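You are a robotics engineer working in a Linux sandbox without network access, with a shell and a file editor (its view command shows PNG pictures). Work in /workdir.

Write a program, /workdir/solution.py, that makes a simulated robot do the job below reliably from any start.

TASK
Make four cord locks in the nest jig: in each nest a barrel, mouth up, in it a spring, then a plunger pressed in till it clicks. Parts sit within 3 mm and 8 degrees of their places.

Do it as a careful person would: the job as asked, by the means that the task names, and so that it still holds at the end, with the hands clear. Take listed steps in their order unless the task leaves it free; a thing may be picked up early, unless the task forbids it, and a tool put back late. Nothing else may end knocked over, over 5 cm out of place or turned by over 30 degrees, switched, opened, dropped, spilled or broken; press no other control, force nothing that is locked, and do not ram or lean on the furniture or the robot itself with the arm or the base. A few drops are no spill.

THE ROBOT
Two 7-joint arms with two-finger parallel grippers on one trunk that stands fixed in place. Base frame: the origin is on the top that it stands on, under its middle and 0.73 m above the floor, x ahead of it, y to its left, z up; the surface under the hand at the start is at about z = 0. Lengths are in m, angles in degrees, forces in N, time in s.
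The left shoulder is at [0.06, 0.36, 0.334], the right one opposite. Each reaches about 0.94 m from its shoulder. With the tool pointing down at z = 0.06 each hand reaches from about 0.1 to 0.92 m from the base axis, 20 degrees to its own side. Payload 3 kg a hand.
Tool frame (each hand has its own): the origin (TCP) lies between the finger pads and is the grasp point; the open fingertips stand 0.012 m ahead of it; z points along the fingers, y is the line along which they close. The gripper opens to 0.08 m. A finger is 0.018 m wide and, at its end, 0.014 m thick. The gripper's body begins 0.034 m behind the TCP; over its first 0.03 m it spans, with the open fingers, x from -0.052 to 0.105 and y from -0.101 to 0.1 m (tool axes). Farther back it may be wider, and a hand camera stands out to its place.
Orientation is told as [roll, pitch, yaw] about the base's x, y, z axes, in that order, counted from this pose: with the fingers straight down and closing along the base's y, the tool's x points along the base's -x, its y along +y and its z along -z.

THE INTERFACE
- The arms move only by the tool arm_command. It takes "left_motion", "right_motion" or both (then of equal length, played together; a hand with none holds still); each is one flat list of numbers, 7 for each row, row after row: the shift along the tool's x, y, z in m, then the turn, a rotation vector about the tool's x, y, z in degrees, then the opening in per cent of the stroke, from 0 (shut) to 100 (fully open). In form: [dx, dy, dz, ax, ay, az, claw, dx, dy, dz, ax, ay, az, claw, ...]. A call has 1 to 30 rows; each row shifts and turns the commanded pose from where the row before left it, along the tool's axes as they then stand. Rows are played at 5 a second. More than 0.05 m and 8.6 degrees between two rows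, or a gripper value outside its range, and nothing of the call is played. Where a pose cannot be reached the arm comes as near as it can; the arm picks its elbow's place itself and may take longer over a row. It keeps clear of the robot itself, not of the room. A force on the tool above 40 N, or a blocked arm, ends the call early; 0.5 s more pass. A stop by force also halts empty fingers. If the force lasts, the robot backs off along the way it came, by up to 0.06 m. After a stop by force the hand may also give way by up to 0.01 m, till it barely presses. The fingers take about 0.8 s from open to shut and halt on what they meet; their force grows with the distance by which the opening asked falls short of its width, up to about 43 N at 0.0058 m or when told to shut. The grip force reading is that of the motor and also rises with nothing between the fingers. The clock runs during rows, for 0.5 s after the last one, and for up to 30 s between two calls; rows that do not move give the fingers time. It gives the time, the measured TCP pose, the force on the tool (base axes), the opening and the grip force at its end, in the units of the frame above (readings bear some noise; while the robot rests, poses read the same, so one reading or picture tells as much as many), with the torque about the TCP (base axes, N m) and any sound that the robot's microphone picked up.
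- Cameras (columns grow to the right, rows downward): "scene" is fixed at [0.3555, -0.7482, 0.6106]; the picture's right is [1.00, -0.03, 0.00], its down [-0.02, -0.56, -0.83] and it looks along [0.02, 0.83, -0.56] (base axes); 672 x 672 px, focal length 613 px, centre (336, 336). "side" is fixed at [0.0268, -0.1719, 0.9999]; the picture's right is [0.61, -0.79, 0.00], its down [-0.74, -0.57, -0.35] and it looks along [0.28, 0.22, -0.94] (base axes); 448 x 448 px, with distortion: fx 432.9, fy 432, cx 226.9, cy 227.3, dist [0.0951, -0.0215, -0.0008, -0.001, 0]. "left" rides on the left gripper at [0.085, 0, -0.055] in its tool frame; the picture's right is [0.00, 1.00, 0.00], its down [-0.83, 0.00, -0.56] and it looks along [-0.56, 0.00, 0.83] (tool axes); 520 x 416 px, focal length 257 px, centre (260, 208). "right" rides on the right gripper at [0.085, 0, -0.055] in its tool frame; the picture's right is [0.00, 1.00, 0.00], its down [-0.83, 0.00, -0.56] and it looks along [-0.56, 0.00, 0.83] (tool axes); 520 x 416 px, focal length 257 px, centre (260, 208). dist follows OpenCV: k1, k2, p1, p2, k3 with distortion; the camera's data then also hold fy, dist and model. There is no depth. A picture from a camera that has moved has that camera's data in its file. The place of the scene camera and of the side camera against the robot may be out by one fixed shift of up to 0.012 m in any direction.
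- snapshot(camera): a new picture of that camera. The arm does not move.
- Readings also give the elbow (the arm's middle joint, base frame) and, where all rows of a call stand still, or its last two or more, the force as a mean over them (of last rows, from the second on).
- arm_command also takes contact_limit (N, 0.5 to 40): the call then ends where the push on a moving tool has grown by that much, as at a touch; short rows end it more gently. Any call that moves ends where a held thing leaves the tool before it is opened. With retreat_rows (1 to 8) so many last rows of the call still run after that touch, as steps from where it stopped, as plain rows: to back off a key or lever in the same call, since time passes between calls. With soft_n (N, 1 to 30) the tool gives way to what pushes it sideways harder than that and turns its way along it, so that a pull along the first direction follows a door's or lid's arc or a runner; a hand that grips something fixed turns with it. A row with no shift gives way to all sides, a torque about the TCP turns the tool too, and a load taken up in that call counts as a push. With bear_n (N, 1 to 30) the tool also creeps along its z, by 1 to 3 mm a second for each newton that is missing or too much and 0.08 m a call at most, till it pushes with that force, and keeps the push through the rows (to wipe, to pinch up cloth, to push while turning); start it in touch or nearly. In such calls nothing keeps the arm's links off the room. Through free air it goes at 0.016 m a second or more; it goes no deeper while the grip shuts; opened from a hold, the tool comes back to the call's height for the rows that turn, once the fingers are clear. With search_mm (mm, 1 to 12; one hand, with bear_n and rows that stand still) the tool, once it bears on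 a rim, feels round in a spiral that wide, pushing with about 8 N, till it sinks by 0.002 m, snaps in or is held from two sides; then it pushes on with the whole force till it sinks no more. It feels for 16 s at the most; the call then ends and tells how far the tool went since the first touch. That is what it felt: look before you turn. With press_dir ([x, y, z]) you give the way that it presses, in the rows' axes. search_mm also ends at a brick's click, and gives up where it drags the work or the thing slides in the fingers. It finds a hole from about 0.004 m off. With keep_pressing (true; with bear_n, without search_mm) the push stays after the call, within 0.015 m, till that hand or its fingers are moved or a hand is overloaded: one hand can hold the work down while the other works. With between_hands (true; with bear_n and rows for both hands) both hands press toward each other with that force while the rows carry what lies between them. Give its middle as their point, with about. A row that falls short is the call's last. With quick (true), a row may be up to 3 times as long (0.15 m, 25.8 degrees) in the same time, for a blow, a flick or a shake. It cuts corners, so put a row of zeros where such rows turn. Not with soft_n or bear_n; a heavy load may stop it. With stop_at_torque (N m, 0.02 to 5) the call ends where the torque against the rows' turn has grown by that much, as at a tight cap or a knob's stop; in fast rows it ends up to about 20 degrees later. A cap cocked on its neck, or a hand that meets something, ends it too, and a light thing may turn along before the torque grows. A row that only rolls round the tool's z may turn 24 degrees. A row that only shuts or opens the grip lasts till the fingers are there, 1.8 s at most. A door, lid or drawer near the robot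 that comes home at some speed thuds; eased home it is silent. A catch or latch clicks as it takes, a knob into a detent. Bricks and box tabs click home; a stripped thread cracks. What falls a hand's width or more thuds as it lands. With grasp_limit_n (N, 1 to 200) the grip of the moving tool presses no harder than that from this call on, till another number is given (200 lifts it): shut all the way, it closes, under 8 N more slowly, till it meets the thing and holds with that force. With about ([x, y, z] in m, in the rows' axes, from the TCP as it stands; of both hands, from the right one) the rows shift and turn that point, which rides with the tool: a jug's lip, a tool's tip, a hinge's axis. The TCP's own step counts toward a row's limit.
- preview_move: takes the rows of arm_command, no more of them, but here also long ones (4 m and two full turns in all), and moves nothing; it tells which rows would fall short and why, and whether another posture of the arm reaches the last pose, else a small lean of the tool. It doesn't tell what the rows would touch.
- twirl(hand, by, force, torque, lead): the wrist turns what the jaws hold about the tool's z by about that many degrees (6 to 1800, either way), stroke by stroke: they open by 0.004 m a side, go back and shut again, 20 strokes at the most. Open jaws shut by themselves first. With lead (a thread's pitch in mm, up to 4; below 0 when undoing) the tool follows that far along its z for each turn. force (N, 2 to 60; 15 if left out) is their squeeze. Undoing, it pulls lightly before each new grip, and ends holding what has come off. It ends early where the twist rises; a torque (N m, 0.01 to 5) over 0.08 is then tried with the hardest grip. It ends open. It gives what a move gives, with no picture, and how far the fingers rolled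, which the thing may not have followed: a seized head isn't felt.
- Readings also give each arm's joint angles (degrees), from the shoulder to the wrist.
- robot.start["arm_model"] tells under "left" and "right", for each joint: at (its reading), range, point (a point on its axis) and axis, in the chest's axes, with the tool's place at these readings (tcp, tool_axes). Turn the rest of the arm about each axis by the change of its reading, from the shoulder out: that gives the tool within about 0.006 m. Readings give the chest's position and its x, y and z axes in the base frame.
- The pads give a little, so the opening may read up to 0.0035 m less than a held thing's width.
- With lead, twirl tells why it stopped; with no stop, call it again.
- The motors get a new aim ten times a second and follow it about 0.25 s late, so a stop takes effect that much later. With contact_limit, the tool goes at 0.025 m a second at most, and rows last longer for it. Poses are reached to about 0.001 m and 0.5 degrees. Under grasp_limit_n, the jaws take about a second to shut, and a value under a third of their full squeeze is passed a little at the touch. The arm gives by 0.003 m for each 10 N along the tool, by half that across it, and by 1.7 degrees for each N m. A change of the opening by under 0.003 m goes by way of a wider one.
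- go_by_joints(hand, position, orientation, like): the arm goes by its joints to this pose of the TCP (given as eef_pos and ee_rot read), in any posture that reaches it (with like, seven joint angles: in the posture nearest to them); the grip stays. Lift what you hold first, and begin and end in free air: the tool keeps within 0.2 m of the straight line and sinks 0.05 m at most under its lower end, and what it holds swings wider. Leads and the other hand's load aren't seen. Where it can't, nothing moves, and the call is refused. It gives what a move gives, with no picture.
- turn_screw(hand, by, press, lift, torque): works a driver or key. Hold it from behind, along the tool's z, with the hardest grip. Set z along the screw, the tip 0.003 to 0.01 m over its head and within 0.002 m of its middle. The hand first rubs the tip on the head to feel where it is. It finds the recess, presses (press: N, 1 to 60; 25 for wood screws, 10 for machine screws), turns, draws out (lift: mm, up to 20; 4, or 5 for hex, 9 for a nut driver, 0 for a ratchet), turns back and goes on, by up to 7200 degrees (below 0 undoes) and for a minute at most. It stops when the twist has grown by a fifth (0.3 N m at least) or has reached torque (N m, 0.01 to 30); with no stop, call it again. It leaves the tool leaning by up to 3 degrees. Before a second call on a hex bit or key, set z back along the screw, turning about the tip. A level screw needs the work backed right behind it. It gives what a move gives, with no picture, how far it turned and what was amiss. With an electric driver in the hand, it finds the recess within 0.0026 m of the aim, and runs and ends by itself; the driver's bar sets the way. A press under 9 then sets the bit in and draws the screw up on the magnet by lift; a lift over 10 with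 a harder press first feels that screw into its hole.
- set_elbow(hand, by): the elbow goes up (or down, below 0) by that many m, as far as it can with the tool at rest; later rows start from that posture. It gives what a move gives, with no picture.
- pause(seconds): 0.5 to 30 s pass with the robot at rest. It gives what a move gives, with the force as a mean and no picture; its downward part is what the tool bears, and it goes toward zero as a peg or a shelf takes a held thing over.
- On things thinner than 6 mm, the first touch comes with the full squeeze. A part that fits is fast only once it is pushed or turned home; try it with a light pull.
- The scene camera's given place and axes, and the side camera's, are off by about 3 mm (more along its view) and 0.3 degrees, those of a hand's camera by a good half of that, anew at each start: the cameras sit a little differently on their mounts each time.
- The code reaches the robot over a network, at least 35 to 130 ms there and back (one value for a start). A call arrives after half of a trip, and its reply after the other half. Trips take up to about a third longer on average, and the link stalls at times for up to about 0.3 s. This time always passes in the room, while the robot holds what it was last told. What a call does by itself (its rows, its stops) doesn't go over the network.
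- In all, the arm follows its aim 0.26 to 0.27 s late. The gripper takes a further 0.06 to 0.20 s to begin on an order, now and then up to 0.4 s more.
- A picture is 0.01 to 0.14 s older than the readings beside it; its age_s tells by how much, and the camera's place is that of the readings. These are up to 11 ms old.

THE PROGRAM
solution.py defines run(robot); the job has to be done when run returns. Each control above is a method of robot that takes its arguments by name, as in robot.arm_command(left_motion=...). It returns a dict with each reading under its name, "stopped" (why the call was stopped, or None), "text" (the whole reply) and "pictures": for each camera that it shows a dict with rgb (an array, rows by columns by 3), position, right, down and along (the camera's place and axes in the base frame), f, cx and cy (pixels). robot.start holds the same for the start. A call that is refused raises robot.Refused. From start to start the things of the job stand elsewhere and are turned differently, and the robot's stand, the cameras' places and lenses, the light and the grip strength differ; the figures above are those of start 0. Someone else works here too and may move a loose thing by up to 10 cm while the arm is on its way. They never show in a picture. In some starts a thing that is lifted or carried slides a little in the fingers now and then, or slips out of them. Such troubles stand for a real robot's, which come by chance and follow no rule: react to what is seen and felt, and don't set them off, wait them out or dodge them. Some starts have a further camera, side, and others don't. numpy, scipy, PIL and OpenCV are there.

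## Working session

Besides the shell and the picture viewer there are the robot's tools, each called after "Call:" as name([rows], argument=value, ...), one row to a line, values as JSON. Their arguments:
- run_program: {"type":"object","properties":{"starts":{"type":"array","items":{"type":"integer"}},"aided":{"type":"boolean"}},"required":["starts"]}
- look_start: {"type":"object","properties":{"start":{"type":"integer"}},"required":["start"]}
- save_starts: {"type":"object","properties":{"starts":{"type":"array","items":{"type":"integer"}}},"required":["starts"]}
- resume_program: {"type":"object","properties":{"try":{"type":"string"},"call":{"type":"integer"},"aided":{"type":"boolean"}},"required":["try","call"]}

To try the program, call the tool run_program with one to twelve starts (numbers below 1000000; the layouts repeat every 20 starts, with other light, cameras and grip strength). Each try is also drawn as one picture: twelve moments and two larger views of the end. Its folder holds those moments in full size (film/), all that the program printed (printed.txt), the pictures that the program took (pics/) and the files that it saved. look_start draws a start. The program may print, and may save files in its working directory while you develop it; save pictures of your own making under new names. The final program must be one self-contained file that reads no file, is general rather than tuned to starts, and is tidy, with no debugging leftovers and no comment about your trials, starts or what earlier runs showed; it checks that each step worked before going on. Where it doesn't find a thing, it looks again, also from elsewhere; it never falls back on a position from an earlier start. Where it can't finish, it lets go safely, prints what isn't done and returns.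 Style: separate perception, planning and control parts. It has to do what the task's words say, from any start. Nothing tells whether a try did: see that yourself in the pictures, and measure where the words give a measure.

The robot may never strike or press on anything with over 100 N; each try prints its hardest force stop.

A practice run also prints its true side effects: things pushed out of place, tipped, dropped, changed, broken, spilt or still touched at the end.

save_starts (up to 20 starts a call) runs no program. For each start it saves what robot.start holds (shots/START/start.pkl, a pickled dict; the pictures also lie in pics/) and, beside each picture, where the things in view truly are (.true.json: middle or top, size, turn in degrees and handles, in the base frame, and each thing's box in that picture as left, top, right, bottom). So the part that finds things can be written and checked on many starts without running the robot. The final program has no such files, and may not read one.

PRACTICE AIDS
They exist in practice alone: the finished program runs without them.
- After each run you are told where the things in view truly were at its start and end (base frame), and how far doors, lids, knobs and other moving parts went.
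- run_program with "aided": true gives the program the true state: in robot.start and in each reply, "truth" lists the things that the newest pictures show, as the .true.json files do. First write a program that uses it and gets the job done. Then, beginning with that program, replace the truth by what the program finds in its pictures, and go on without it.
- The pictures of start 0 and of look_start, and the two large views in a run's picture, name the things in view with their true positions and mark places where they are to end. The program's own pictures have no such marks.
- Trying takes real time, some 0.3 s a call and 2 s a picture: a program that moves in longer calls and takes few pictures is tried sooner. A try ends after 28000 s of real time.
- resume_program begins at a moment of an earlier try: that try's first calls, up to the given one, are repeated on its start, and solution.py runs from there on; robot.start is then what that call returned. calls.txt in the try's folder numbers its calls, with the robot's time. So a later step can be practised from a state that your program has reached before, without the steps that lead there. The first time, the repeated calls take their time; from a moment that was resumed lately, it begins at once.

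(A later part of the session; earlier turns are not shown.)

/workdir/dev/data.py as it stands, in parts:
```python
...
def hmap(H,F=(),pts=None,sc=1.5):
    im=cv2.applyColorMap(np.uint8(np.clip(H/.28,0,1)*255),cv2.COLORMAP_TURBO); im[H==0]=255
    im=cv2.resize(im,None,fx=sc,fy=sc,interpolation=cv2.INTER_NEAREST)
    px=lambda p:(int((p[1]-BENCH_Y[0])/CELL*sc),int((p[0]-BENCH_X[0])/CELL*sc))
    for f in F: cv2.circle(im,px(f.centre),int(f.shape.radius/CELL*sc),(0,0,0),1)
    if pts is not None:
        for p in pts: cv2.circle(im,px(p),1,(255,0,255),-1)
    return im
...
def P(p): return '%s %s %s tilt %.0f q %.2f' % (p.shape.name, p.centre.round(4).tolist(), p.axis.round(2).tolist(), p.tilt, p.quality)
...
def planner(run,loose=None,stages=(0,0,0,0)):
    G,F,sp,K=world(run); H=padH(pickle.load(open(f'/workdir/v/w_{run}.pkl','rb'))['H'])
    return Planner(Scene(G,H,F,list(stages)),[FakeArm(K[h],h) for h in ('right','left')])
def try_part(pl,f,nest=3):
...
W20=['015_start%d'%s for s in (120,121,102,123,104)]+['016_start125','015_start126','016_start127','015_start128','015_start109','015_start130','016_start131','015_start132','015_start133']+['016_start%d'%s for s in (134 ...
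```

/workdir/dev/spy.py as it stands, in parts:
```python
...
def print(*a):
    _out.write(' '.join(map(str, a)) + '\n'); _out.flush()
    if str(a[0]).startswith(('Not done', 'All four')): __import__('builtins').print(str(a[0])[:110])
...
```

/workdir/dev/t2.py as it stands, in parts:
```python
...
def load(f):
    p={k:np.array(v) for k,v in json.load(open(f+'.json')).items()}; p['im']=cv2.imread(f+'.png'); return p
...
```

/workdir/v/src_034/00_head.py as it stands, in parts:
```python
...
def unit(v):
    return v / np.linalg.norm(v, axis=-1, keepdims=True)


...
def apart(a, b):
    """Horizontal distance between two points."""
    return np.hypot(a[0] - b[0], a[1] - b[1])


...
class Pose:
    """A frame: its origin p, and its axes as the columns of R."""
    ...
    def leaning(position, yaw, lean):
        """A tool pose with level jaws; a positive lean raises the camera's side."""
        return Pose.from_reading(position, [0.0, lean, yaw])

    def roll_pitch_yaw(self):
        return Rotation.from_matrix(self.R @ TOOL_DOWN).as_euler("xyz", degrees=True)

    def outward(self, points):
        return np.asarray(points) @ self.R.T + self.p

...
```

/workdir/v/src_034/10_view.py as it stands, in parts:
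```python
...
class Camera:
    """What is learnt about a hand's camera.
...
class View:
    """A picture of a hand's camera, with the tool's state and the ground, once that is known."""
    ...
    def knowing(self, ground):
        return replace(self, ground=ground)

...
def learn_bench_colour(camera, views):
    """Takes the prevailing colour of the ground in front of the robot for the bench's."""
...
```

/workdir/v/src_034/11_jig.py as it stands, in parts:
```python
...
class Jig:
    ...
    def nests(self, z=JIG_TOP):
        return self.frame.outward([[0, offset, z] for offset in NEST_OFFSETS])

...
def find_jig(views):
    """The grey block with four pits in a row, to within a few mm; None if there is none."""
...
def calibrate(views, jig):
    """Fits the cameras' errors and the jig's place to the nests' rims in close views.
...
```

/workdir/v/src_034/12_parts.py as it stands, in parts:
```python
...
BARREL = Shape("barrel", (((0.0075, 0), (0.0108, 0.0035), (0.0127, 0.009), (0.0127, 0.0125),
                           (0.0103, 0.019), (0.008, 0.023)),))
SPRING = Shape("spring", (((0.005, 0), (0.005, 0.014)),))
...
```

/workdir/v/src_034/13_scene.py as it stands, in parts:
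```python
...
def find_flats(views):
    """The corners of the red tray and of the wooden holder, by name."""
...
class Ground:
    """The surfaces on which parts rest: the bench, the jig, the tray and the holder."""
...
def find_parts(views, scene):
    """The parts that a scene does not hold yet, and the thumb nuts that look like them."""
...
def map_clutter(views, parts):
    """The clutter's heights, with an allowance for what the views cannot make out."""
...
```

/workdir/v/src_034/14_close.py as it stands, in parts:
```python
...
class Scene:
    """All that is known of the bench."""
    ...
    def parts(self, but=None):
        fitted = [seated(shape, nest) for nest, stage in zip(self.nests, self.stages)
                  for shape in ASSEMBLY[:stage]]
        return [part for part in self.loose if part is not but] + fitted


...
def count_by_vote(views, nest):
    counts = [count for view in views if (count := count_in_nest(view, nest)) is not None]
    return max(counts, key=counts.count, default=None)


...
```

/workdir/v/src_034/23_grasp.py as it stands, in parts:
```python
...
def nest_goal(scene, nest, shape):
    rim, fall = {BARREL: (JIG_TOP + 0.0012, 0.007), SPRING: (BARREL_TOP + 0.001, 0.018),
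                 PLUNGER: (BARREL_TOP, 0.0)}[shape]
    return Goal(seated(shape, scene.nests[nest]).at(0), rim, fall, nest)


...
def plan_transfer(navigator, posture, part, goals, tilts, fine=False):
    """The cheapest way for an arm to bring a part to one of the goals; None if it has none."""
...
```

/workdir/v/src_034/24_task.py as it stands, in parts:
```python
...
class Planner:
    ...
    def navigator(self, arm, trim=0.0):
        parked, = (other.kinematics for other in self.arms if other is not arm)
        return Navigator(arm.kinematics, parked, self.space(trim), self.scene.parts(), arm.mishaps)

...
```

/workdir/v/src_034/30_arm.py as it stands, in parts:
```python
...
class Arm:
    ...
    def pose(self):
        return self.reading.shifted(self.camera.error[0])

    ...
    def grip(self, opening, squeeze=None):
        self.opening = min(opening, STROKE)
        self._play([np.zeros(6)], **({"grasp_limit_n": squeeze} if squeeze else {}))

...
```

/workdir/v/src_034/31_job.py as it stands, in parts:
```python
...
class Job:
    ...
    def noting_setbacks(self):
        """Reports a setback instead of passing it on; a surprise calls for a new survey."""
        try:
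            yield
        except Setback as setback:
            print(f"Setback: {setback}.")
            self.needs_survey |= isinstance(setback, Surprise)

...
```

```bash
cd /workdir && python dev/t101.py 036 && python - <<'E'
import cv2,glob,numpy as np
ims=[]
for r in sorted(glob.glob('runs/036_*')):
    f=sorted(glob.glob(r+'/pics/*.png'))[-1]
    im=cv2.imread(f); im=(255*(im/255.)**.7).astype(np.uint8)[48:368,100:420].copy()
    cv2.putText(im,r.split('start')[1],(4,18),0,.6,(0,255,255),2); ims.append(im)
cv2.imwrite('v/b.png',np.vstack([np.hstack(ims[i:i+4]) for i in (0,4,8)]))
E
for s in 40623 518; do echo $s; grep -n -i -E "refus|stop" runs/036_start$s/calls.txt | cut -c1-220 | head; done; sed -n 1,5p runs/036_start40623/calls.txt | cut -c1-200
```

```text
40623
518
1 1.2 s arm_command
2 4.2 s arm_command
3 6.1 s go_by_joints
4 7.7 s arm_command
5 9.7 s arm_command
```

View /workdir/v/a.png

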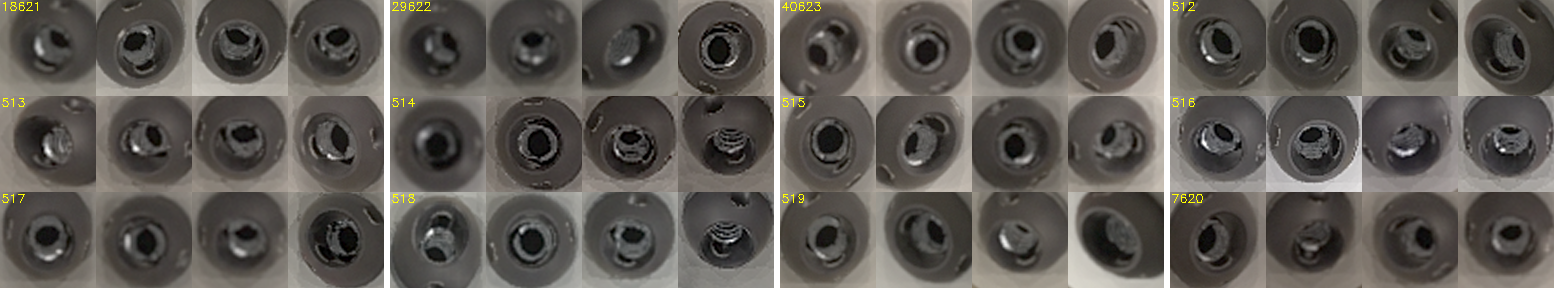

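View /workdir/v/b.png

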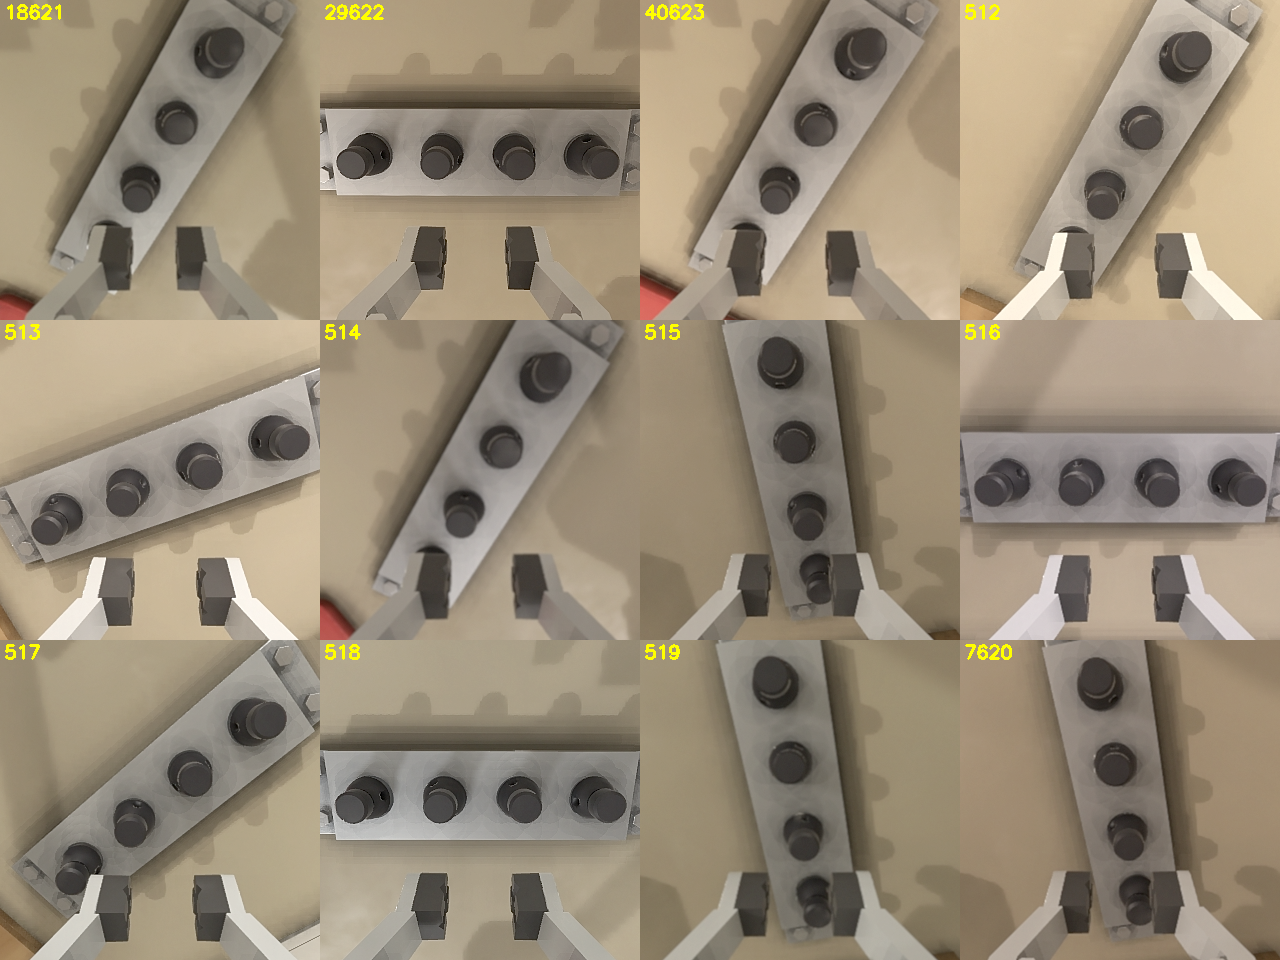

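```bash
cd /workdir && awk '{printf "%s", ($4=="arm_command"?"a":$4=="go_by_joints"?"g":$4=="snapshot"?"S":"?")} END{print ""}' runs/036_start40623/calls.txt | fold -w 100; awk 'NF>4' runs/036_start40623/calls.txt | head; ls runs/036_start40623/pics | wc -l; python - <<'E'
import json,glob,numpy as np
fs=sorted(glob.glob('/workdir/runs/036_start40623/pics/*.json'))
print(json.load(open(fs[0])))
for f in fs:
    d=json.load(open(f))
    if 'position' not in d: continue
    p=np.array(d['position']);a=np.array(d['along']); t=p-a*(p[2]-.01)/a[2]
    if p[2]<.24: print(f.split('/')[-1][:6],t[:2].round(3),round(p[2],2),end=' | ')
E
```

```text
aagaagagSgSgSgSgSgSgSgSgSgagSgSgSgSgSgSgSgSgSggSgSgSgSgggSgSgSgSgSgSaggSaaaagagSgSgSgSgSgSgSgSgSgagS
gSgSgSgSgSgSgSgSggSgSgSgSgggSgSgSgSggggSggSgSgSgggSgSgSgSgSgSgSgSgSgSgggSggSggggSgSgggSgSagSaaagSaaS
aaaSgSgSagSaaagSaaSaaaSgSgSaggSaaaaagSaaSaaaSgSgSagSaaaagSaaSaaaSgSgSgSgSggSagSaaagSaaSaaaSgSgSagSaa
aaagSaaSaaaSgSggSagggSaaagSaaaaSaaaSgSgSgSggagSgSgSgSgSgSgSgSgSgagSgSgSgSgSgSgSgSgSggSgSgSgSgggSgSgS
gSgSgSagSaaaagSaaaaaSaaaSgSgSagSaaagSaaaSaaaSgSgSagSaaagSaSaaaSgSgSagSaaagSaaSaaaSgSggSaggSaaaagSaaS
aaaaSgSgSgSgg
368
{'position': [0.4382, 0.3008, 0.2943], 'right': [0.0009, 1.0, -0.0], 'down': [0.8281, -0.0007, 0.5605], 'along': [0.5605, -0.0005, -0.8281], 'f': 256.8, 'cx': 260.0, 'cy': 208.0, 'age_s': 0.034}
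058_le [ 0.257 -0.001] 0.17 | 060_le [ 0.254 -0.004] 0.17 | 062_le [ 0.252 -0.004] 0.17 | 065_le [ 0.251 -0.   ] 0.17 | 070_ri [ 0.257 -0.002] 0.17 | 072_ri [0.255 0.001] 0.17 | 074_ri [0.252 0.001] 0.17 | 077_ri [ 0.25  -0.001] 0.17 | 080_ri [ 0.189 -0.102] 0.17 | 082_ri [ 0.186 -0.102] 0.17 | 087_ri [ 0.176 -0.11 ] 0.17 | 142_le [ 0.261 -0.   ] 0.17 | 144_le [ 0.259 -0.003] 0.17 | 146_le [ 0.255 -0.003] 0.17 | 148_le [0.253 0.   ] 0.17 | 153_ri [ 0.26  -0.002] 0.17 | 155_ri [0.258 0.001] 0.17 | 157_ri [0.254 0.001] 0.17 | 159_ri [ 0.252 -0.002] 0.17 | 165_le [ 0.182 -0.318] 0.18 | 168_le [ 0.191 -0.325] 0.18 | 171_le [ 0.394 -0.318] 0.12 | 173_le [ 0.394 -0.33 ] 0.17 | 177_le [ 0.072 -0.155] 0.12 | 179_le [ 0.187 -0.098] 0.12 | 182_le [ 0.193 -0.109] 0.12 | 184_le [ 0.393 -0.098] 0.12 | 186_le [ 0.387 -0.11 ] 0.12 | 189_le [0.187 0.1  ] 0.12 | 191_le [0.193 0.111] 0.12 | 193_le [0.395 0.121] 0.12 | 195_le [0.395 0.109] 0.17 | 198_le [0.069 0.154] 0.18 | 202_ri [0.182 0.317] 0.18 | 205_ri [0.191 0.325] 0.18 | 211_le [0.41  0.339] 0.12 | 213_le [0.413 0.327] 0.12 | 218_le [ 0.158 -0.141] 0.17 | 220_le [ 0.16  -0.143] 0.17 | 224_le [ 0.147 -0.144] 0.17 | 229_le [ 0.245 -0.064] 0.17 | 232_le [ 0.229 -0.059] 0.12 | 236_le [ 0.245 -0.064] 0.17 | 239_le [0.324 0.275] 0.17 | 241_le [0.324 0.278] 0.17 | 244_le [0.322 0.269] 0.17 | 250_le [ 0.256 -0.033] 0.17 | 253_le [ 0.256 -0.05 ] 0.12 | 257_le [ 0.256 -0.033] 0.17 | 259_le [0.101 0.133] 0.13 | 261_le [0.104 0.127] 0.17 | 266_le [0.106 0.128] 0.18 | 273_le [0.231 0.009] 0.18 | 276_le [0.225 0.006] 0.13 | 280_le [0.23  0.009] 0.18 | 283_le [0.287 0.324] 0.17 | 285_le [0.264 0.324] 0.11 | 288_le [0.196 0.349] 0.09 | 295_le [0.167 0.044] 0.09 | 298_le [0.28  0.074] 0.04 | 302_le [0.165 0.045] 0.09 | 304_le [0.258 0.064] 0.18 | 306_le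 [0.261 0.068] 0.18 | 308_le [0.253 0.064] 0.18 | 310_le [ 0.195 -0.052] 0.15 | 314_le [ 0.196 -0.045] 0.15 | 317_le [ 0.192 -0.05 ] 0.15 | 322_le [ 0.247 -0.069] 0.15 | 325_le [ 0.272 -0.063] 0.11 | 329_le [ 0.248 -0.069] 0.15 | 332_le [0.184 0.057] 0.15 | 334_le [0.185 0.05 ] 0.15 | 337_le [0.182 0.055] 0.15 | 344_le [ 0.25  -0.028] 0.15 | 347_le [ 0.267 -0.011] 0.11 | 352_le [ 0.25  -0.027] 0.15 | 354_le [ 0.211 -0.299] 0.13 | 357_le [ 0.212 -0.3  ] 0.13 | 362_ri [ 0.21  -0.307] 0.19 | 368_ri [0.204 0.022] 0.19 | 373_ri [0.21  0.022] 0.16 | 377_ri [0.203 0.021] 0.19 | 379_ri [0.26  0.023] 0.18 | 381_ri [0.257 0.026] 0.18 | 383_ri [0.251 0.024] 0.18 | 429_le [0.257 0.003] 0.17 | 431_le [0.256 0.   ] 0.17 | 433_le [0.252 0.   ] 0.17 | 435_le [0.25  0.003] 0.17 | 440_ri [0.257 0.001] 0.17 | 442_ri [0.255 0.004] 0.17 | 444_ri [0.251 0.005] 0.17 | 446_ri [0.25  0.001] 0.17 | 448_ri [0.295 0.038] 0.15 | 450_ri [0.291 0.032] 0.15 | 453_ri [0.289 0.033] 0.15 | 460_ri [0.248 0.065] 0.15 | 466_ri [0.271 0.071] 0.11 | 470_ri [0.248 0.065] 0.15 | 472_ri [0.341 0.057] 0.15 | 474_ri [0.351 0.057] 0.15 | 477_ri [0.353 0.05 ] 0.15 | 482_ri [ 0.262 -0.073] 0.15 | 486_ri [ 0.243 -0.061] 0.11 | 491_ri [ 0.263 -0.073] 0.15 | 493_ri [ 0.351 -0.062] 0.15 | 495_ri [ 0.352 -0.055] 0.15 | 498_ri [ 0.353 -0.055] 0.15 | 503_ri [ 0.26  -0.017] 0.15 | 505_ri [ 0.248 -0.035] 0.11 | 509_ri [ 0.259 -0.017] 0.15 | 511_ri [0.33  0.107] 0.15 | 513_ri [0.323 0.107] 0.15 | 516_ri [0.332 0.107] 0.15 | 522_ri [0.26  0.029] 0.15 | 525_ri [0.249 0.01 ] 0.11 | 529_ri [0.26  0.029] 0.15 | 531_ri [0.392 0.   ] 0.15 | 534_ri [0.38  0.005] 0.15 | 538_ri [0.395 0.001] 0.15 | 544_ri [0.26  0.073] 0.15 | 547_ri [0.249 0.054] 0.11 | 553_ri [0.261 0.073] 0.15 | 555_ri [0.258 0.003] 0.17 | 557_ri [ 0.26  -0.001] 0.17 |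 559_ri [0.254 0.003] 0.17 | 
```

```bash
cd /workdir && cat src/10_view.py src/13_scene.py; cat dev/t101.py
```

```text
# ======================================================================================
# Perception
# ======================================================================================

BENCH_X, BENCH_Y = (-0.05, 0.75), (-0.7, 0.7)
CELL = 0.002
GRID_SHAPE = tuple(round((b - a) / CELL) for a, b in (BENCH_X, BENCH_Y))


def bench_grid(z, cell=CELL):
    """Points of a level grid over the bench: rows run along x, columns along y."""
    xs, ys = (np.arange(round((b - a) / cell)) * cell + a for a, b in (BENCH_X, BENCH_Y))
    return np.stack(np.broadcast_arrays(xs[:, None], ys, z), -1).astype(np.float32)


def cells_of(points):
    """The points' indices in an array over the bench's grid."""
    cells = np.round((np.asarray(points)[..., :2] - [BENCH_X[0], BENCH_Y[0]]) / CELL).astype(int)
    return tuple(np.clip(cells[..., k], 0, GRID_SHAPE[k] - 1) for k in (0, 1))


def footprint(corners):
    """The cells of the bench's grid under a convex thing."""
    cells = (corners[:, 1::-1] - [BENCH_Y[0], BENCH_X[0]]) / CELL
    outline = cv2.convexHull(np.int32(cells * 16))
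    return cv2.fillConvexPoly(np.zeros(GRID_SHAPE, np.uint8), outline, 1, shift=4) > 0


def disc(radius):
    size = 2 * int(round(radius)) + 1
    return cv2.getStructuringElement(cv2.MORPH_ELLIPSE, (size, size))


def blur(image, sigma):
    return cv2.GaussianBlur(image.astype(np.float32), (0, 0), sigma)


def distance_to(mask):
    return cv2.distanceTransform(np.uint8(~mask), cv2.DIST_L2, 5).clip(0, 1e4)


def sample(image, pixels):
    """Values of an image at a two-dimensional array of (column, row) pairs; 0 outside it."""
    return cv2.remap(np.ascontiguousarray(image, np.float32), np.float32(pixels), None,
                     cv2.INTER_LINEAR)


@dataclass
class Camera:
    """What is learnt about a hand's camera.

    The rows of error are the offset of the arm's readings (base axes), and the shift and the
    turn of the camera on its mount (camera axes).
    """
    error: np.ndarray = field(default_factory=lambda: np.zeros((3, 3)))
    bench_hue: np.ndarray = field(default_factory=lambda: np.zeros(2))
    bench_grey: float = 160.0


@dataclass(frozen=True, eq=False)
class View:
    """A picture of a hand's camera, with the tool's state and the ground, once that is known."""
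    picture: dict
    camera: Camera
    reading: Pose
    opening: float
    ground: "Ground | None" = None

    @property
    def tool(self):
        return self.reading.shifted(self.camera.error[0])

    @cached_property
    def stated(self):
        axes = np.column_stack([self.picture[name] for name in ("right", "down", "along")])
        return Pose(np.array(self.picture["position"]), axes)

    @property
    def eye(self):
        offset, shift, turn = self.camera.error
        return Pose(self.stated.outward(shift) + offset, self.stated.R @ cv2.Rodrigues(turn)[0])

    @property
    def focal(self):
        return self.picture["f"]

    @cached_property
    def middle(self):
        return np.array([self.picture["cx"], self.picture["cy"]]) - 0.5

    @property
    def low_things(self):
        return self.ground.hulls if self.ground else ()

    def knowing(self, ground):
        return replace(self, ground=ground)

    def project(self, points):
        local = self.eye.inward(points)
        pixels = local[..., :2] * (self.focal / np.maximum(local[..., 2:], 1e-3)) + self.middle
        return np.clip(pixels, -5000, 5000)

    def on_level(self, pixels, z):
        """The points at height z that show at these pixels."""
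        eye, flat = self.eye, (pixels - self.middle) / self.focal
        rays = np.column_stack([flat, np.ones(len(flat))]) @ eye.R.T
        return eye.p + rays * (z - eye.p[2]) / np.minimum(rays[:, 2:], -1e-3)

    def pixel_size(self, point):
        return np.linalg.norm(point - self.stated.p) / self.focal

    def span(self, width):
        """About how many pixels a width on the bench spans; always an odd number."""
        return int(width * self.focal / (self.stated.p[2] - 0.015)) | 1

    def stencil(self, hulls, grow=0):
        """The pixels covered by convex things, each given by its corners."""
        mask = np.zeros(self.picture["rgb"].shape[:2], np.uint8)
        for corners in hulls:
            if self.eye.inward(corners)[:, 2].max() > 0.02:
                outline = cv2.convexHull(self.project(corners).round().astype(np.int32))
                cv2.fillConvexPoly(mask, outline, 1)
        return cv2.dilate(mask, disc(grow)) > 0

    def look_up(self, image, points, mask=None):
        """Values of an image at a two-dimensional array of points; NaN where they are not seen."""
        pixels = self.project(points)
        values = sample(image, pixels)
        values[sample(self.clear if mask is None else mask, pixels) < 0.99] = np.nan
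        return values

    @cached_property
    def clear(self):
        """Where the own fingers do not block the picture."""
        fingers = [self.tool.outward(hull) for hull in finger_hulls(self.opening)]
        return ~self.stencil(fingers, grow=3 if self.camera.error.any() else 9)

    @cached_property
    def bare(self):
        """Where the bench's own colour shows, lit or in shade, which is a little warmer."""
        shade = np.clip(np.log(self.camera.bench_grey / (self.grey + 1)), -0.2, 0.6)
        coldness, level = blur(self.coldness + 0.11 * shade, 0.8), 0.0
        plain = (coldness > -0.14) & (self.hue[..., 1] < 0.15)
        for _ in range(4):
            bare = plain & (coldness < level + 0.05)
            share, total = (cv2.blur(np.float32(x), (71, 71)) for x in (bare, bare * coldness))
            level = np.maximum(total, 0) / (share + 0.1)
        return cv2.morphologyEx(np.uint8(bare), cv2.MORPH_OPEN, disc(2)) > 0

    def large_things(self, fringe=0.0):
        """Where things much wider than any part show, less a fringe of that width."""
        cores = distance_to(self.bare | self.stencil(self.low_things)) > self.span(0.03)
        return distance_to(cores) <= self.span(0.03 - fringe) + 1

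    @cached_property
    def unobstructed(self):
        """Where a part could show; it may stand in front of a large thing's fringe."""
        return self.clear & ~self.large_things(fringe=0.018)

    @property
    def grey(self):
        return blur(self.picture["rgb"], 0.5).mean(2)

    @property
    def raw_hue(self):
        """Log ratios of blue to green and of red to green, which shade hardly changes."""
        red, green, blue = cv2.split(np.log(blur(self.picture["rgb"], 0.8) + 4))
        return cv2.merge([blue - green, red - green])

    @property
    def hue(self):
        return self.raw_hue - np.float32(self.camera.bench_hue)

    @property
    def coldness(self):
        """How much nearer to grey than the bench each pixel is; wood and the tray lie below 0."""
        return self.hue @ np.float32([1, -0.5])

    @property
    def tone(self):
        """Log brightness, lowered where the colour is neutral: black plastic has a sheen."""
        red = blur(self.picture["rgb"][..., 0], 0.6)
        return np.log(red + 4) - 2 * np.clip(self.hue[..., 0], 0, 0.2)

    def hollows(self, image, width):
        """How far an image lies below its surroundings, in spots narrower than width."""
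        window = np.ones((self.span(width),) * 2)
        return cv2.morphologyEx(cv2.medianBlur(image, 5), cv2.MORPH_CLOSE, window) - image

    @cached_property
    def darkness(self):
        return self.hollows(self.tone, 0.046)

    @property
    def plastic(self):
        """Evidence of black plastic, from -1 to 1."""
        return np.clip((self.darkness - 0.8) / 0.35, -1, 1)

    @cached_property
    def wire(self):
        """Evidence of steel wire, from -1 to 1: its colour, and on the steel jig its glints."""
        cold = self.hollows(-self.coldness, 0.02)
        dim = self.hollows(np.log(blur(self.picture["rgb"][..., 2], 1.0) + 4), 0.03)
        glints = blur(cv2.morphologyEx(np.log(self.grey + 30), cv2.MORPH_TOPHAT, disc(2)),
                      self.span(0.012) / 10)
        return np.where(self.stencil(self.ground.jig.hulls()), (glints - 0.05) / 0.04,
                        np.minimum((cold - 0.085) / 0.06, (0.5 - dim) / 0.15)).clip(-1, 1)


def median_of_views(layers, least=1):
    """The median over views, leaving out NaN; 0 where fewer than least views see a point."""
    medians = []
    for rows in zip(*layers):
        values = np.sort(rows, 0)
        count, columns = np.isfinite(values).sum(0), np.arange(values.shape[1])
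        middle = (values[np.maximum(count - 1, 0) // 2, columns] + values[count // 2, columns]) / 2
        medians.append(np.where(count >= least, middle, 0))
    return np.float32(medians)


def learn_bench_colour(camera, views):
    """Takes the prevailing colour of the ground in front of the robot for the bench's."""
    ground = bench_grid(0.0, 0.01)
    ground = ground[None, (np.abs(ground[..., 0] - 0.24) < 0.16) & (np.abs(ground[..., 1]) < 0.3)]
    colours = [view.look_up(np.dstack([view.raw_hue, view.grey]), ground)[0]
               for view in views if view.camera is camera]
    *camera.bench_hue, camera.bench_grey = np.nanmedian(np.vstack(colours), 0)


def views_of(spot, views, most=5):
    """The nearest views that show a spot."""
    around = spot + 0.012 * circle(8)[None]
    showing = [view for view in views
               if sample(view.unobstructed, view.project(around)).mean() > 0.7]
    return sorted(showing, key=lambda view: view.pixel_size(spot))[:most]


# ---- What else stands on the bench ----------------------------------------------------

FLAT_TOP, TRAY_FLOOR, TRAY_RIM_WIDTH, HOLDER_HOLE_FLOOR = 0.011, 0.004, 0.009, 0.006
PRESS_ROD_TOP, TALLEST = 0.14, 0.28
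WORK_AREA = box_corners((-0.02, 0.7), (-0.54, 0.52), (0.0,))


def find_flats(views):
    """The corners of the red tray and of the wooden holder, by name."""
    grid = bench_grid(FLAT_TOP - 0.003)
    blue, red = (median_of_views([view.look_up(view.hue[..., k], grid) for view in views], 2)
                 for k in (0, 1))
    flats = {}
    for name, mask in (("tray", red > 0.4), ("holder", (red > 0.1) & (blue < -0.11))):
        labels, count = ndimage.label(cv2.morphologyEx(np.uint8(mask), cv2.MORPH_OPEN, disc(3)))
        for label in range(1, count + 1):
            box = cv2.minAreaRect(grid[labels == label][:, :2].copy())
            if 0.07 < min(box[1]) < 0.125 and 0.13 < max(box[1]) < 0.185:
                outline = cv2.boxPoints(box)
                flats[name] = np.array([[*xy, z] for xy in outline for z in (0, FLAT_TOP)])
    return flats


class Ground:
    """The surfaces on which parts rest: the bench, the jig, the tray and the holder."""

    def __init__(self, jig, flats):
        self.jig, self.flats = jig, flats
        flanges, block = (footprint(hull) for hull in jig.hulls())
        self.heights = np.zeros(block.shape, np.float32)
        for corners in flats.values():
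            self.heights[footprint(corners)] = FLAT_TOP
        if "tray" in flats:
            floor = cv2.erode(np.uint8(footprint(flats["tray"])), disc(TRAY_RIM_WIDTH / CELL))
            self.heights[floor > 0] = TRAY_FLOOR
        self.heights[flanges], self.heights[block] = JIG_FLANGE_TOP, JIG_TOP
        nests = np.any([footprint(nest + (NEST_RADIUS - CELL) * RING) for nest in jig.nests()], 0)
        self.heights[nests] = NEST_FLOOR
        hollowed = np.where(flanges & ~block, np.float32(0.003), self.heights)
        if "holder" in flats:
            hollowed[footprint(flats["holder"])] = HOLDER_HOLE_FLOOR
        heaped = np.where(nests, np.float32(BARREL_TOP), self.heights)
        self.bounds = cv2.erode(hollowed, disc(3)), cv2.dilate(heaped, disc(1))

    @property
    def hulls(self):
        return (*self.jig.hulls(), *self.flats.values())

    def resting_heights(self, part):
        """The lowest and the highest that a part's centre can be when it rests where it is."""
        points = part.points
        cells = cells_of(points)
        return [part.centre[2] + (bound[cells] - points[:, 2]).max() for bound in self.bounds]


def likely_spots(views, images, clutter, levels, size):
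    """Spots of about that size, off the clutter, where most views agree on the evidence."""
    def votes_on(grid):
        looks = [view.look_up(image, grid, view.unobstructed) for view, image in zip(views, images)]
        return blur(median_of_views(looks, 2), 1.3)

    floor = bench_grid(0.0, size / 2)
    votes = np.array([votes_on(bench_grid(z, size / 2)) for z in levels])
    cluttered = (distance_to(clutter < 0.02) * CELL > 0.025) & ~footprint(0.14 * RING)
    votes *= (footprint(WORK_AREA) & ~cluttered)[cells_of(floor)]
    labels, count = ndimage.label((votes == cv2.dilate(votes.max(0), disc(4))) & (votes > 0.1))
    peaks = ndimage.maximum_position(votes, labels, range(1, count + 1))
    peaks.sort(key=lambda peak: -votes[peak])
    return [floor[row, column] + levels[level] * UP for level, row, column in peaks[:40]]


def find_parts(views, scene):
    """The parts that a scene does not hold yet, and the thumb nuts that look like them."""
    found = []
    for shapes, evidence, levels, size, least_quality in (
            (BLACK_SHAPES, "plastic", (0.011, 0.02, 0.03, 0.04), 0.006, 0.5),
            ([SPRING], "wire", (0.007, 0.014, 0.021, 0.033), 0.004, -0.1)):
        known = [hull for part in scene.parts() + found for hull in part.hulls]
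        images = [np.float16(np.where(view.stencil(known, grow=2), -0.2, getattr(view, evidence)))
                  for view in views]
        for spot in likely_spots(views, images, scene.clutter, levels, size):
            others, showing = scene.parts() + found, views_of(spot, views)
            taken = any(np.linalg.norm(spot - part.centre) < part.shape.radius for part in others)
            if taken or len(showing) < 2:
                continue
            part = Matcher(showing, spot, scene.ground, others).best_at_rest(shapes)
            if part.quality > least_quality:
                found.append(part)
    return found


def carve_heights(views, parts):
    """An upper bound on the height of all but these parts, for each cell of the bench's grid.

    A point is free where views see the bench, or a known low thing, through it.
    """
    hulls = [hull for part in parts for hull in part.hulls]
    masks = []
    for view in views:
        unknown = ~(view.bare | view.stencil([*view.low_things, *hulls], grow=3))
        masks.append(np.dstack([view.clear, view.bare, unknown, unknown & ~view.large_things()]))
    heights, standing, beside = np.float32(0), True, False
    for z in np.arange(0.01, TALLEST, 0.01):
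        grid = bench_grid(z, 2 * CELL) + np.float32([CELL / 2, CELL / 2, 0])
        counts = sum(np.uint8(view.look_up(mask, grid) > np.float32([0.5, 0.8, 0.2, 0.2]))
                     for view, mask in zip(views, masks))
        seen, bare, unknown, narrow = counts.transpose(2, 0, 1)
        standing = (standing | beside & (seen >= 3)) & (unknown >= 0.8 * seen)
        if z < 0.12:
            # Shiny things mirror the bench in their sides and show only their tops.
            standing |= (narrow >= 3) & (bare <= 0.2 * unknown) & (unknown >= 0.5 * seen)
        heights = np.where(standing, np.float32(z + 0.005), heights)
        # A thing may lean out over its own foot.
        beside = (distance_to(standing) <= 3) & (heights > 0) & (z > 0.08)
    return ndimage.grey_opening(heights, 2).repeat(2, 0).repeat(2, 1)


def map_clutter(views, parts):
    """The clutter's heights, with an allowance for what the views cannot make out."""
    heights, grid = carve_heights(views, parts), bench_grid(0.015)
    # Few views reach the tops of tall things, so these are widened and carried on to the rear.
    tops = heights * ((heights > 0.15) & (grid[..., 0] > 0.25))
    tops = cv2.dilate(tops, np.ones((15, 37)), anchor=(18, 14))
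    tops *= distance_to(heights > 0) * CELL < 0.005
    # The green press base carries thin rods.
    green = median_of_views([view.look_up(view.hue[..., 1], grid) for view in views], 2) < -0.25
    rods = PRESS_ROD_TOP * (distance_to(distance_to(green) * CELL > 0.014) * CELL > 0.04)
    # The outermost cells stand for all that lies beyond them.
    heights[:, [0, -1]] = TALLEST
    return np.float32(np.max([heights, tops, rods], 0))
# for unaided runs: per nest the steepest late view that shows the open mouth before the plunger
exec(open('/workdir/dev/data.py').read())
import os
JIG={1:(.305,-.1),2:(.305,.05),3:(.255,0),4:(.255,-.05),5:(.305,.05),9:(.255,0),14:(.255,-.05),16:(.305,-.1),17:(.305,-.1),18:(.305,-.05)}
M=Pose(np.array([.085,0,-.055]),np.column_stack([[0,1,0],unit(np.array([-.83,0,-.56])),unit(np.array([-.56,0,.83]))]))
def views(run,mid):
    cams={h:Camera() for h in ('left','right')}; out=[]
    for f in sorted(glob.glob(f'{run}/pics/*.json'),key=lambda f:int(os.path.basename(f).split('_')[0])):
        h=os.path.basename(f)[:-5].split('_')[1]
        if h not in cams: continue
        j=json.load(open(f))
        if np.linalg.norm(np.array(j['position'])-mid)>.26: continue
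        j['rgb']=cv2.imread(f[:-5]+'.png')[...,::-1].copy(); j['n']=os.path.basename(f).split('_')[0]
        R=np.column_stack([j[k] for k in ('right','down','along')])@M.R.T
        out.append(View(j,cams[h],Pose(np.array(j['position'])-R@M.p,R),0.04))
    return out
rows=[]
for run in sorted(r for n in sys.argv[1:] for r in glob.glob(f'/workdir/runs/{n}*')):
    s=int(run.split('start')[1]); x,y=JIG.get(s%20,(.305,0)); mid=np.array([x,y,.02])
    V=views(run,mid)
    close=[v for v in V if angle_between(unit(v.eye.p-mid),UP)<18][:8]
    jig,m=calibrate(close,Jig(x,y,0))
    V=[replace(v) for v in V]; row=[]
    for nest in jig.nests():
        C=[(v,count_in_nest(v,nest)) for v in V if np.linalg.norm(v.project(v.tool.p)-v.project(nest+.01*UP))>62]
        last=[i for i,(v,c) in enumerate(C) if c==1]
        c2=[v for v,c in C[(last[-1] if last else 0):] if c==2]
        if not c2: row.append(np.zeros((96,96,3),np.uint8)); print(run,nest,[c for v,c in C if c is not None]); continue
        v=min(c2,key=lambda v:angle_between(unit(v.eye.p-nest),UP)+100*np.linalg.norm(v.eye.p-nest))
        t=crop(gam(v.picture['rgb']),v,np.r_[nest[:2],.028],.013,96); row.append(t)
    cv2.putText(row[0],str(s),(1,10),0,.4,(0,255,255)); rows.append(np.hstack(row+[np.full((96,6,3),255,np.uint8)]))
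while len(rows)%4: rows.append(rows[0]*0)
cv2.imwrite('/workdir/v/a.png',np.vstack([np.hstack(rows[i:i+4]) for i in range(0,len(rows),4)]))
```

```bash
cd /workdir && cat > dev/unaided.py <<'E'
exec(open('/workdir/dev/data.py').read())
import os
M=Pose(np.array([.085,0,-.055]),np.column_stack([[0,1,0],unit(np.array([-.83,0,-.56])),unit(np.array([-.56,0,.83]))]))
def metas(run):
    out=[]
    for f in sorted(glob.glob(f'/workdir/runs/{run}/pics/*.json'),key=lambda f:int(os.path.basename(f).split('_')[0])):
        n,h=os.path.basename(f)[:-5].split('_')
        if h in ('left','right'): out.append(dict(json.load(open(f)),n=int(n),h=h,file=f[:-5]+'.png'))
    return out
def mkview(j,cams,w=.04):
    R=np.column_stack([j[k] for k in ('right','down','along')])@M.R.T
    return View(dict(j,rgb=cv2.imread(j['file'])[...,::-1].copy()),cams[j['h']],Pose(np.array(j['position'])-R@M.p,R),w)
def resurvey(run):
    m=metas(run); cams={h:Camera() for h in ('left','right')}
    first=Pose.leaning([.54,-.44,.34],180,10).outward(M.p)
    for i,j in enumerate(m):
        if j['h']=='right' and np.linalg.norm(j['position']-first)<.01:
            V=[mkview(x,cams) for x in m[i:i+26]]; views,close=V[:18],V[18:]
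            for c in cams.values(): learn_bench_colour(c,views)
            jig=find_jig(views); jig,mis=calibrate(close,jig); G=Ground(jig,find_flats(views))
            V=[v.knowing(G) for v in V]
            st=[count_by_vote(V[18:],n) or 0 for n in jig.nests()]
            sc=Scene(G,None,[],st); sc.clutter=map_clutter(V[:18],sc.parts())
            sc.loose=find_parts(V,sc); sc.clutter=map_clutter(V,sc.parts())
            yield i,m,cams,V,sc
E
cat > dev/t106.py <<'E'
exec(open('/workdir/dev/unaided.py').read())
ims=[]
for k,(i,m,cams,V,sc) in enumerate(resurvey('036_start40623')):
    if k==1:
        ims.append(hmap(sc.clutter,sc.loose,sc=1)); print('plain',[P(p) for p in sc.loose if p.shape is SPRING])
        extra=[mkview(x,cams).knowing(sc.ground) for x in m[i+26:] if x['n']<=213]
        b=Scene(sc.ground,map_clutter(V[:18],[]),[],sc.stages); sc.loose=find_parts(V+extra,b); sc.clutter=map_clutter(V,sc.parts())
    print(k,sc.stages,len(sc.loose),[P(p) for p in sc.loose if p.shape is SPRING]); ims.append(hmap(sc.clutter,sc.loose,sc=1))
cv2.imwrite('/workdir/v/a.png',np.vstack([np.hstack(ims[:2]),np.hstack(ims[2:4])]))
E
time python dev/t106.py
```

```text
0 [0, 0, 0, 0] 14 ['spring [0.2107, -0.3019, 0.007] [0.0, 0.0, 1.0] tilt 0 q 0.70', 'spring [0.2003, -0.0506, 0.007] [0.0, 0.0, 1.0] tilt 0 q 0.78', 'spring [0.1899, 0.0535, 0.007] [0.0, 0.0, 1.0] tilt 0 q 0.80', 'spring [0.2978, 0.0333, 0.007] [0.0, 0.0, 1.0] tilt 0 q 0.56']
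plain ['spring [0.2101, -0.3019, 0.007] [0.0, 0.0, 1.0] tilt 0 q 0.66', 'spring [0.2003, -0.0506, 0.007] [0.0, 0.0, 1.0] tilt 0 q 0.69', 'spring [0.19, 0.0535, 0.007] [0.0, 0.0, 1.0] tilt 0 q 0.81', 'spring [0.2979, 0.0331, 0.007] [0.0, 0.0, 1.0] tilt 0 q 0.65']
1 [0, 0, 0, 0] 22 ['spring [0.2105, -0.3019, 0.007] [0.0, 0.0, 1.0] tilt 0 q 0.72', 'spring [0.2003, -0.0506, 0.007] [0.0, 0.0, 1.0] tilt 0 q 0.82', 'spring [0.19, 0.0534, 0.007] [0.0, 0.0, 1.0] tilt 0 q 0.77', 'spring [0.2978, 0.0331, 0.007] [0.0, 0.0, 1.0] tilt 0 q 0.35', 'spring [0.197, -0.5479, 0.007] [0.0, 0.0, 1.0] tilt 0 q 0.29', 'spring [0.2139, -0.4799, 0.007] [0.0, 0.0, 1.0] tilt 0 q -0.00', 'spring [0.207, -0.4954, 0.007] [0.0, 0.0, 1.0] tilt 0 q 0.07', 'spring [0.572, -0.3621, 0.005] [0.0, 1.0, 0.0] tilt 90 q 0.52', 'spring [0.2137, -0.4705, 0.005] [0.71, 0.71, 0.0] tilt 90 q 0.00']
2 [2, 2, 2, 1] 8 ['spring [0.2976, 0.033, 0.007] [0.0, 0.0, 1.0] tilt 0 q 0.68', 'spring [0.0615, 0.4496, 0.005] [-0.71, 0.71, 0.0] tilt 90 q -0.05']
real	0m49.382s
user	0m51.190s
sys	0m1.295s
```

View /workdir/v/a.png

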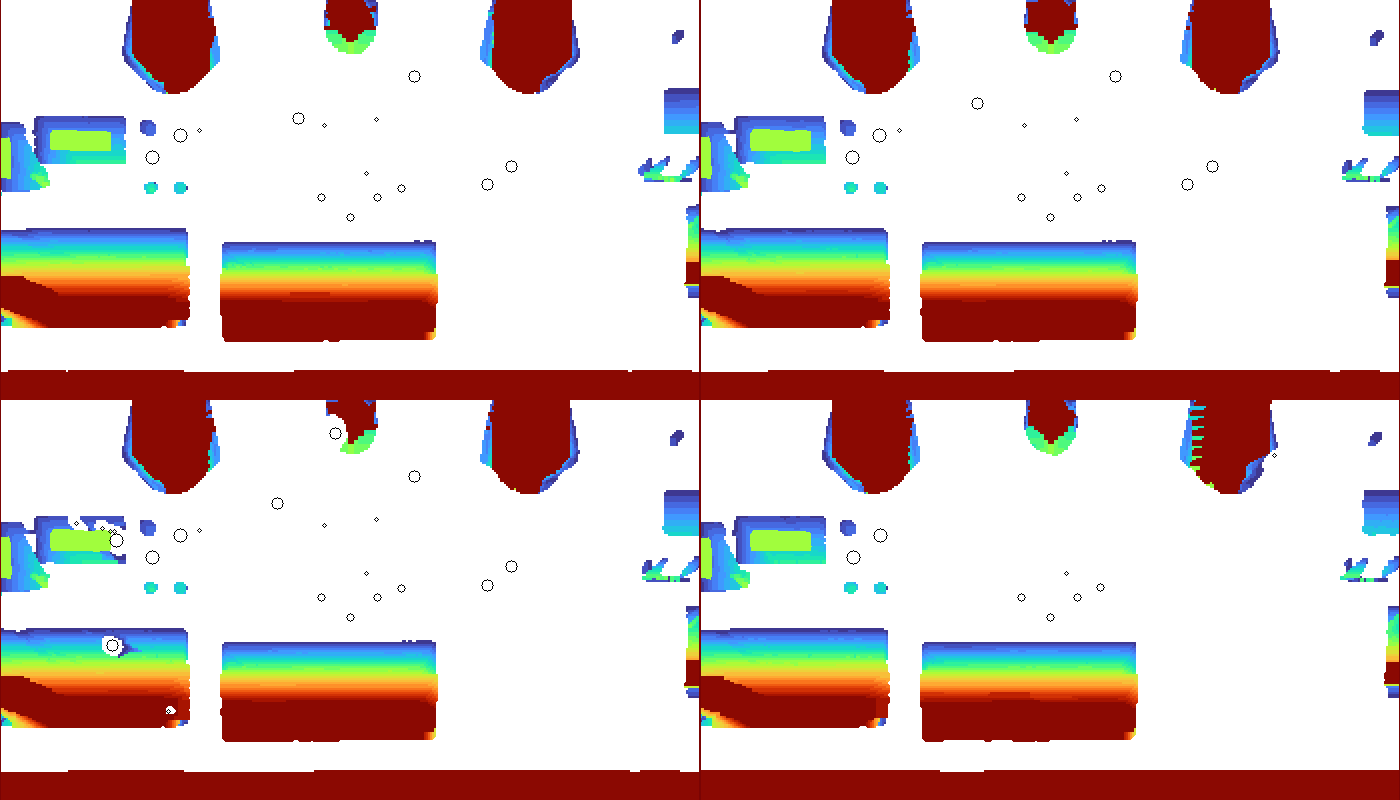

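```bash
cd /workdir && for r in runs/02[2-5]_* runs/034_* runs/036_*; do s=$(grep Setback $r/printed.txt | sed 's/Setback: //' | uniq -c | tr -s ' ' | tr '\n' ';'); [ -n "$s" ] && echo "${r#runs/} $(tail -1 $r/calls.txt | cut -d' ' -f2)s $s"; done; cat > dev/t107.py <<'E'
exec(open('/workdir/dev/data.py').read())
pl=planner(W20[3])
f=min(pl.scene.loose,key=lambda f:apart(f.centre,[.283,.324]))
pl.scene.loose[:]=[p for p in pl.scene.loose if p is f or p.shape is not BARREL]
pl.scene.stages[:]=[1,1,1,0]
print(try_part(pl,f))
for a in pl.arms:
    T=plan_transfer(pl.navigator(a),a.posture,f,[nest_goal(pl.scene,3,BARREL)],[0])
    print(a.side,T and (T.cost,T.grip.lean,T.grip.pad_x,T.pick.cost,T.put.cost,T.pick.pose.roll_pitch_yaw()))
E
python dev/t107.py; cat src/12_parts.py | sed -n 1,400p | grep -n -A45 "class Scene" ; grep -n -B1 -A22 "class Scene" src/*.py | head -50; grep -n -A4 "def convincing" src/*.py
```

```text
022_start301 740.5s  1 the plunger slipped out of the fingers.;
022_start302 601.4s  1 a barrel is missing.;
022_start303 595.8s  1 the fingers did not close on the plunger.;
022_start305 650.0s  1 the plunger has slid in the fingers.;
022_start306 698.5s  1 the plunger has slid in the fingers.; 1 a plunger is missing.;
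022_start308 572.6s  2 the plunger has slid in the fingers.;
022_start310 669.4s  1 the plunger is not where it was seen.; 1 the plunger has slid in the fingers.;
022_start311 767.5s  1 the fingers did not close on the barrel.; 1 the spring is no longer where it was.;
023_start312 716.7s  1 the spring did not go in.;
023_start314 791.5s  1 the fingers did not close on the barrel.;
023_start317 749.8s  1 the barrel is not where it was seen.;
023_start325 1295.8s  1 the barrel slipped out of the fingers.; 1 the fingers did not close on the barrel.; 1 the plunger is not where it was seen.; 1 the plunger slipped out of the fingers.; 2 the plunger has slid in the fingers.;
023_start334 748.1s  2 the plunger has slid in the fingers.;
023_start337 1047.7s  1 the barrel is not where it was seen.; 1 no way was found to take the spring.;
024_start10409 710.7s  1 the plunger is not where it was seen.;
024_start3402 693.2s  1 the barrel is no longer where it was.;
024_start5404 685.3s  1 the plunger has slid in the fingers.;
025_start13412 590.8s  1 the barrel is not where it was seen.;
025_start324436 704.9s  1 the fingers did not close on the plunger.;
025_start46415 877.7s  1 the barrel slipped out of the fingers.; 1 the fingers did not close on the barrel.;
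025_start57416 692.5s  1 the fingers did not close on the plunger.;
025_start80419 558.3s  1 the plunger has slid in the fingers.;
034_start500 639.9s  1 the barrel slipped out of the fingers.;
034_start504 671.8s  1 the plunger has slid in the fingers.;
034_start505 737.1s  1 the nest does not look as it was left.;
034_start506 626.8s  1 the fingers did not close on the barrel.;
034_start508 901.2s  1 the barrel slipped out of the fingers.; 1 the plunger has slid in the fingers.; 1 the plunger is not where it was seen.;
034_start510 656.9s  1 the barrel is not where it was seen.;
034_start511 2788.9s  1 the fingers did not close on the plunger.; 6 no way was found to take the plunger.; 1 no way was found to look at the plunger.; 4 no way was found to take the plunger.;
036_start40623 781.9s  1 the fingers did not close on the barrel.; 1 no way was found to look at the spring.;
036_start512 603.6s  1 the barrel is not where it was seen.;
036_start518 799.8s  1 the fingers did not close on the barrel.;
036_start519 610.3s  1 the barrel slipped out of the fingers.;
(np.float64(4.671571394072091), 'b [0.283 0.324] 0 l c4.7 l28/28 x-3 h0.09 nest 3 r1,1 v2,1 8s')
right (np.float64(6.4566646600381805), -15, 0.0, np.float64(3.33797086468007), np.float64(1.283574739004522), array([  0., -15., 165.]))
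left (np.float64(4.594030944240929), 28, -0.003, np.float64(0.9170930170179938), np.float64(1.1775404370342077), array([ 0., 28.,  0.]))
src/14_close.py-16-@dataclass
src/14_close.py:17:class Scene:
src/14_close.py-18-    """All that is known of the bench."""
src/14_close.py-19-    ground: Ground
src/14_close.py-20-    clutter: np.ndarray
src/14_close.py-21-    loose: list
src/14_close.py-22-    stages: list
src/14_close.py-23-
src/14_close.py-24-    @property
src/14_close.py-25-    def nests(self):
src/14_close.py-26-        return self.ground.jig.nests()
src/14_close.py-27-
src/14_close.py-28-    def parts(self, but=None):
src/14_close.py-29-        fitted = [seated(shape, nest) for nest, stage in zip(self.nests, self.stages)
src/14_close.py-30-                  for shape in ASSEMBLY[:stage]]
src/14_close.py-31-        return [part for part in self.loose if part is not but] + fitted
src/14_close.py-32-
src/14_close.py-33-
src/14_close.py-34-def identify(views, guess, scene):
src/14_close.py-35-    """The kind, place and attitude of the part that close views show near a guess."""
src/14_close.py-36-    matcher = Matcher(views, guess.centre, scene.ground, scene.parts(but=guess))
src/14_close.py-37-    centre = matcher.place(guess, 0.012).centre
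src/14_close.py-38-    rest = matcher.best_at_rest([SPRING] if guess.shape is SPRING else BLACK_SHAPES, centre)
src/14_close.py-39-    if rest.shape is BARREL:
src/12_parts.py:68:    def convincing(self):
src/12_parts.py-69-        return self.quality > CONVINCING_QUALITY[self.shape]
src/12_parts.py-70-
src/12_parts.py-71-    def at(self, height):
src/12_parts.py-72-        """The point of the axis at a height above the part's foot."""
```

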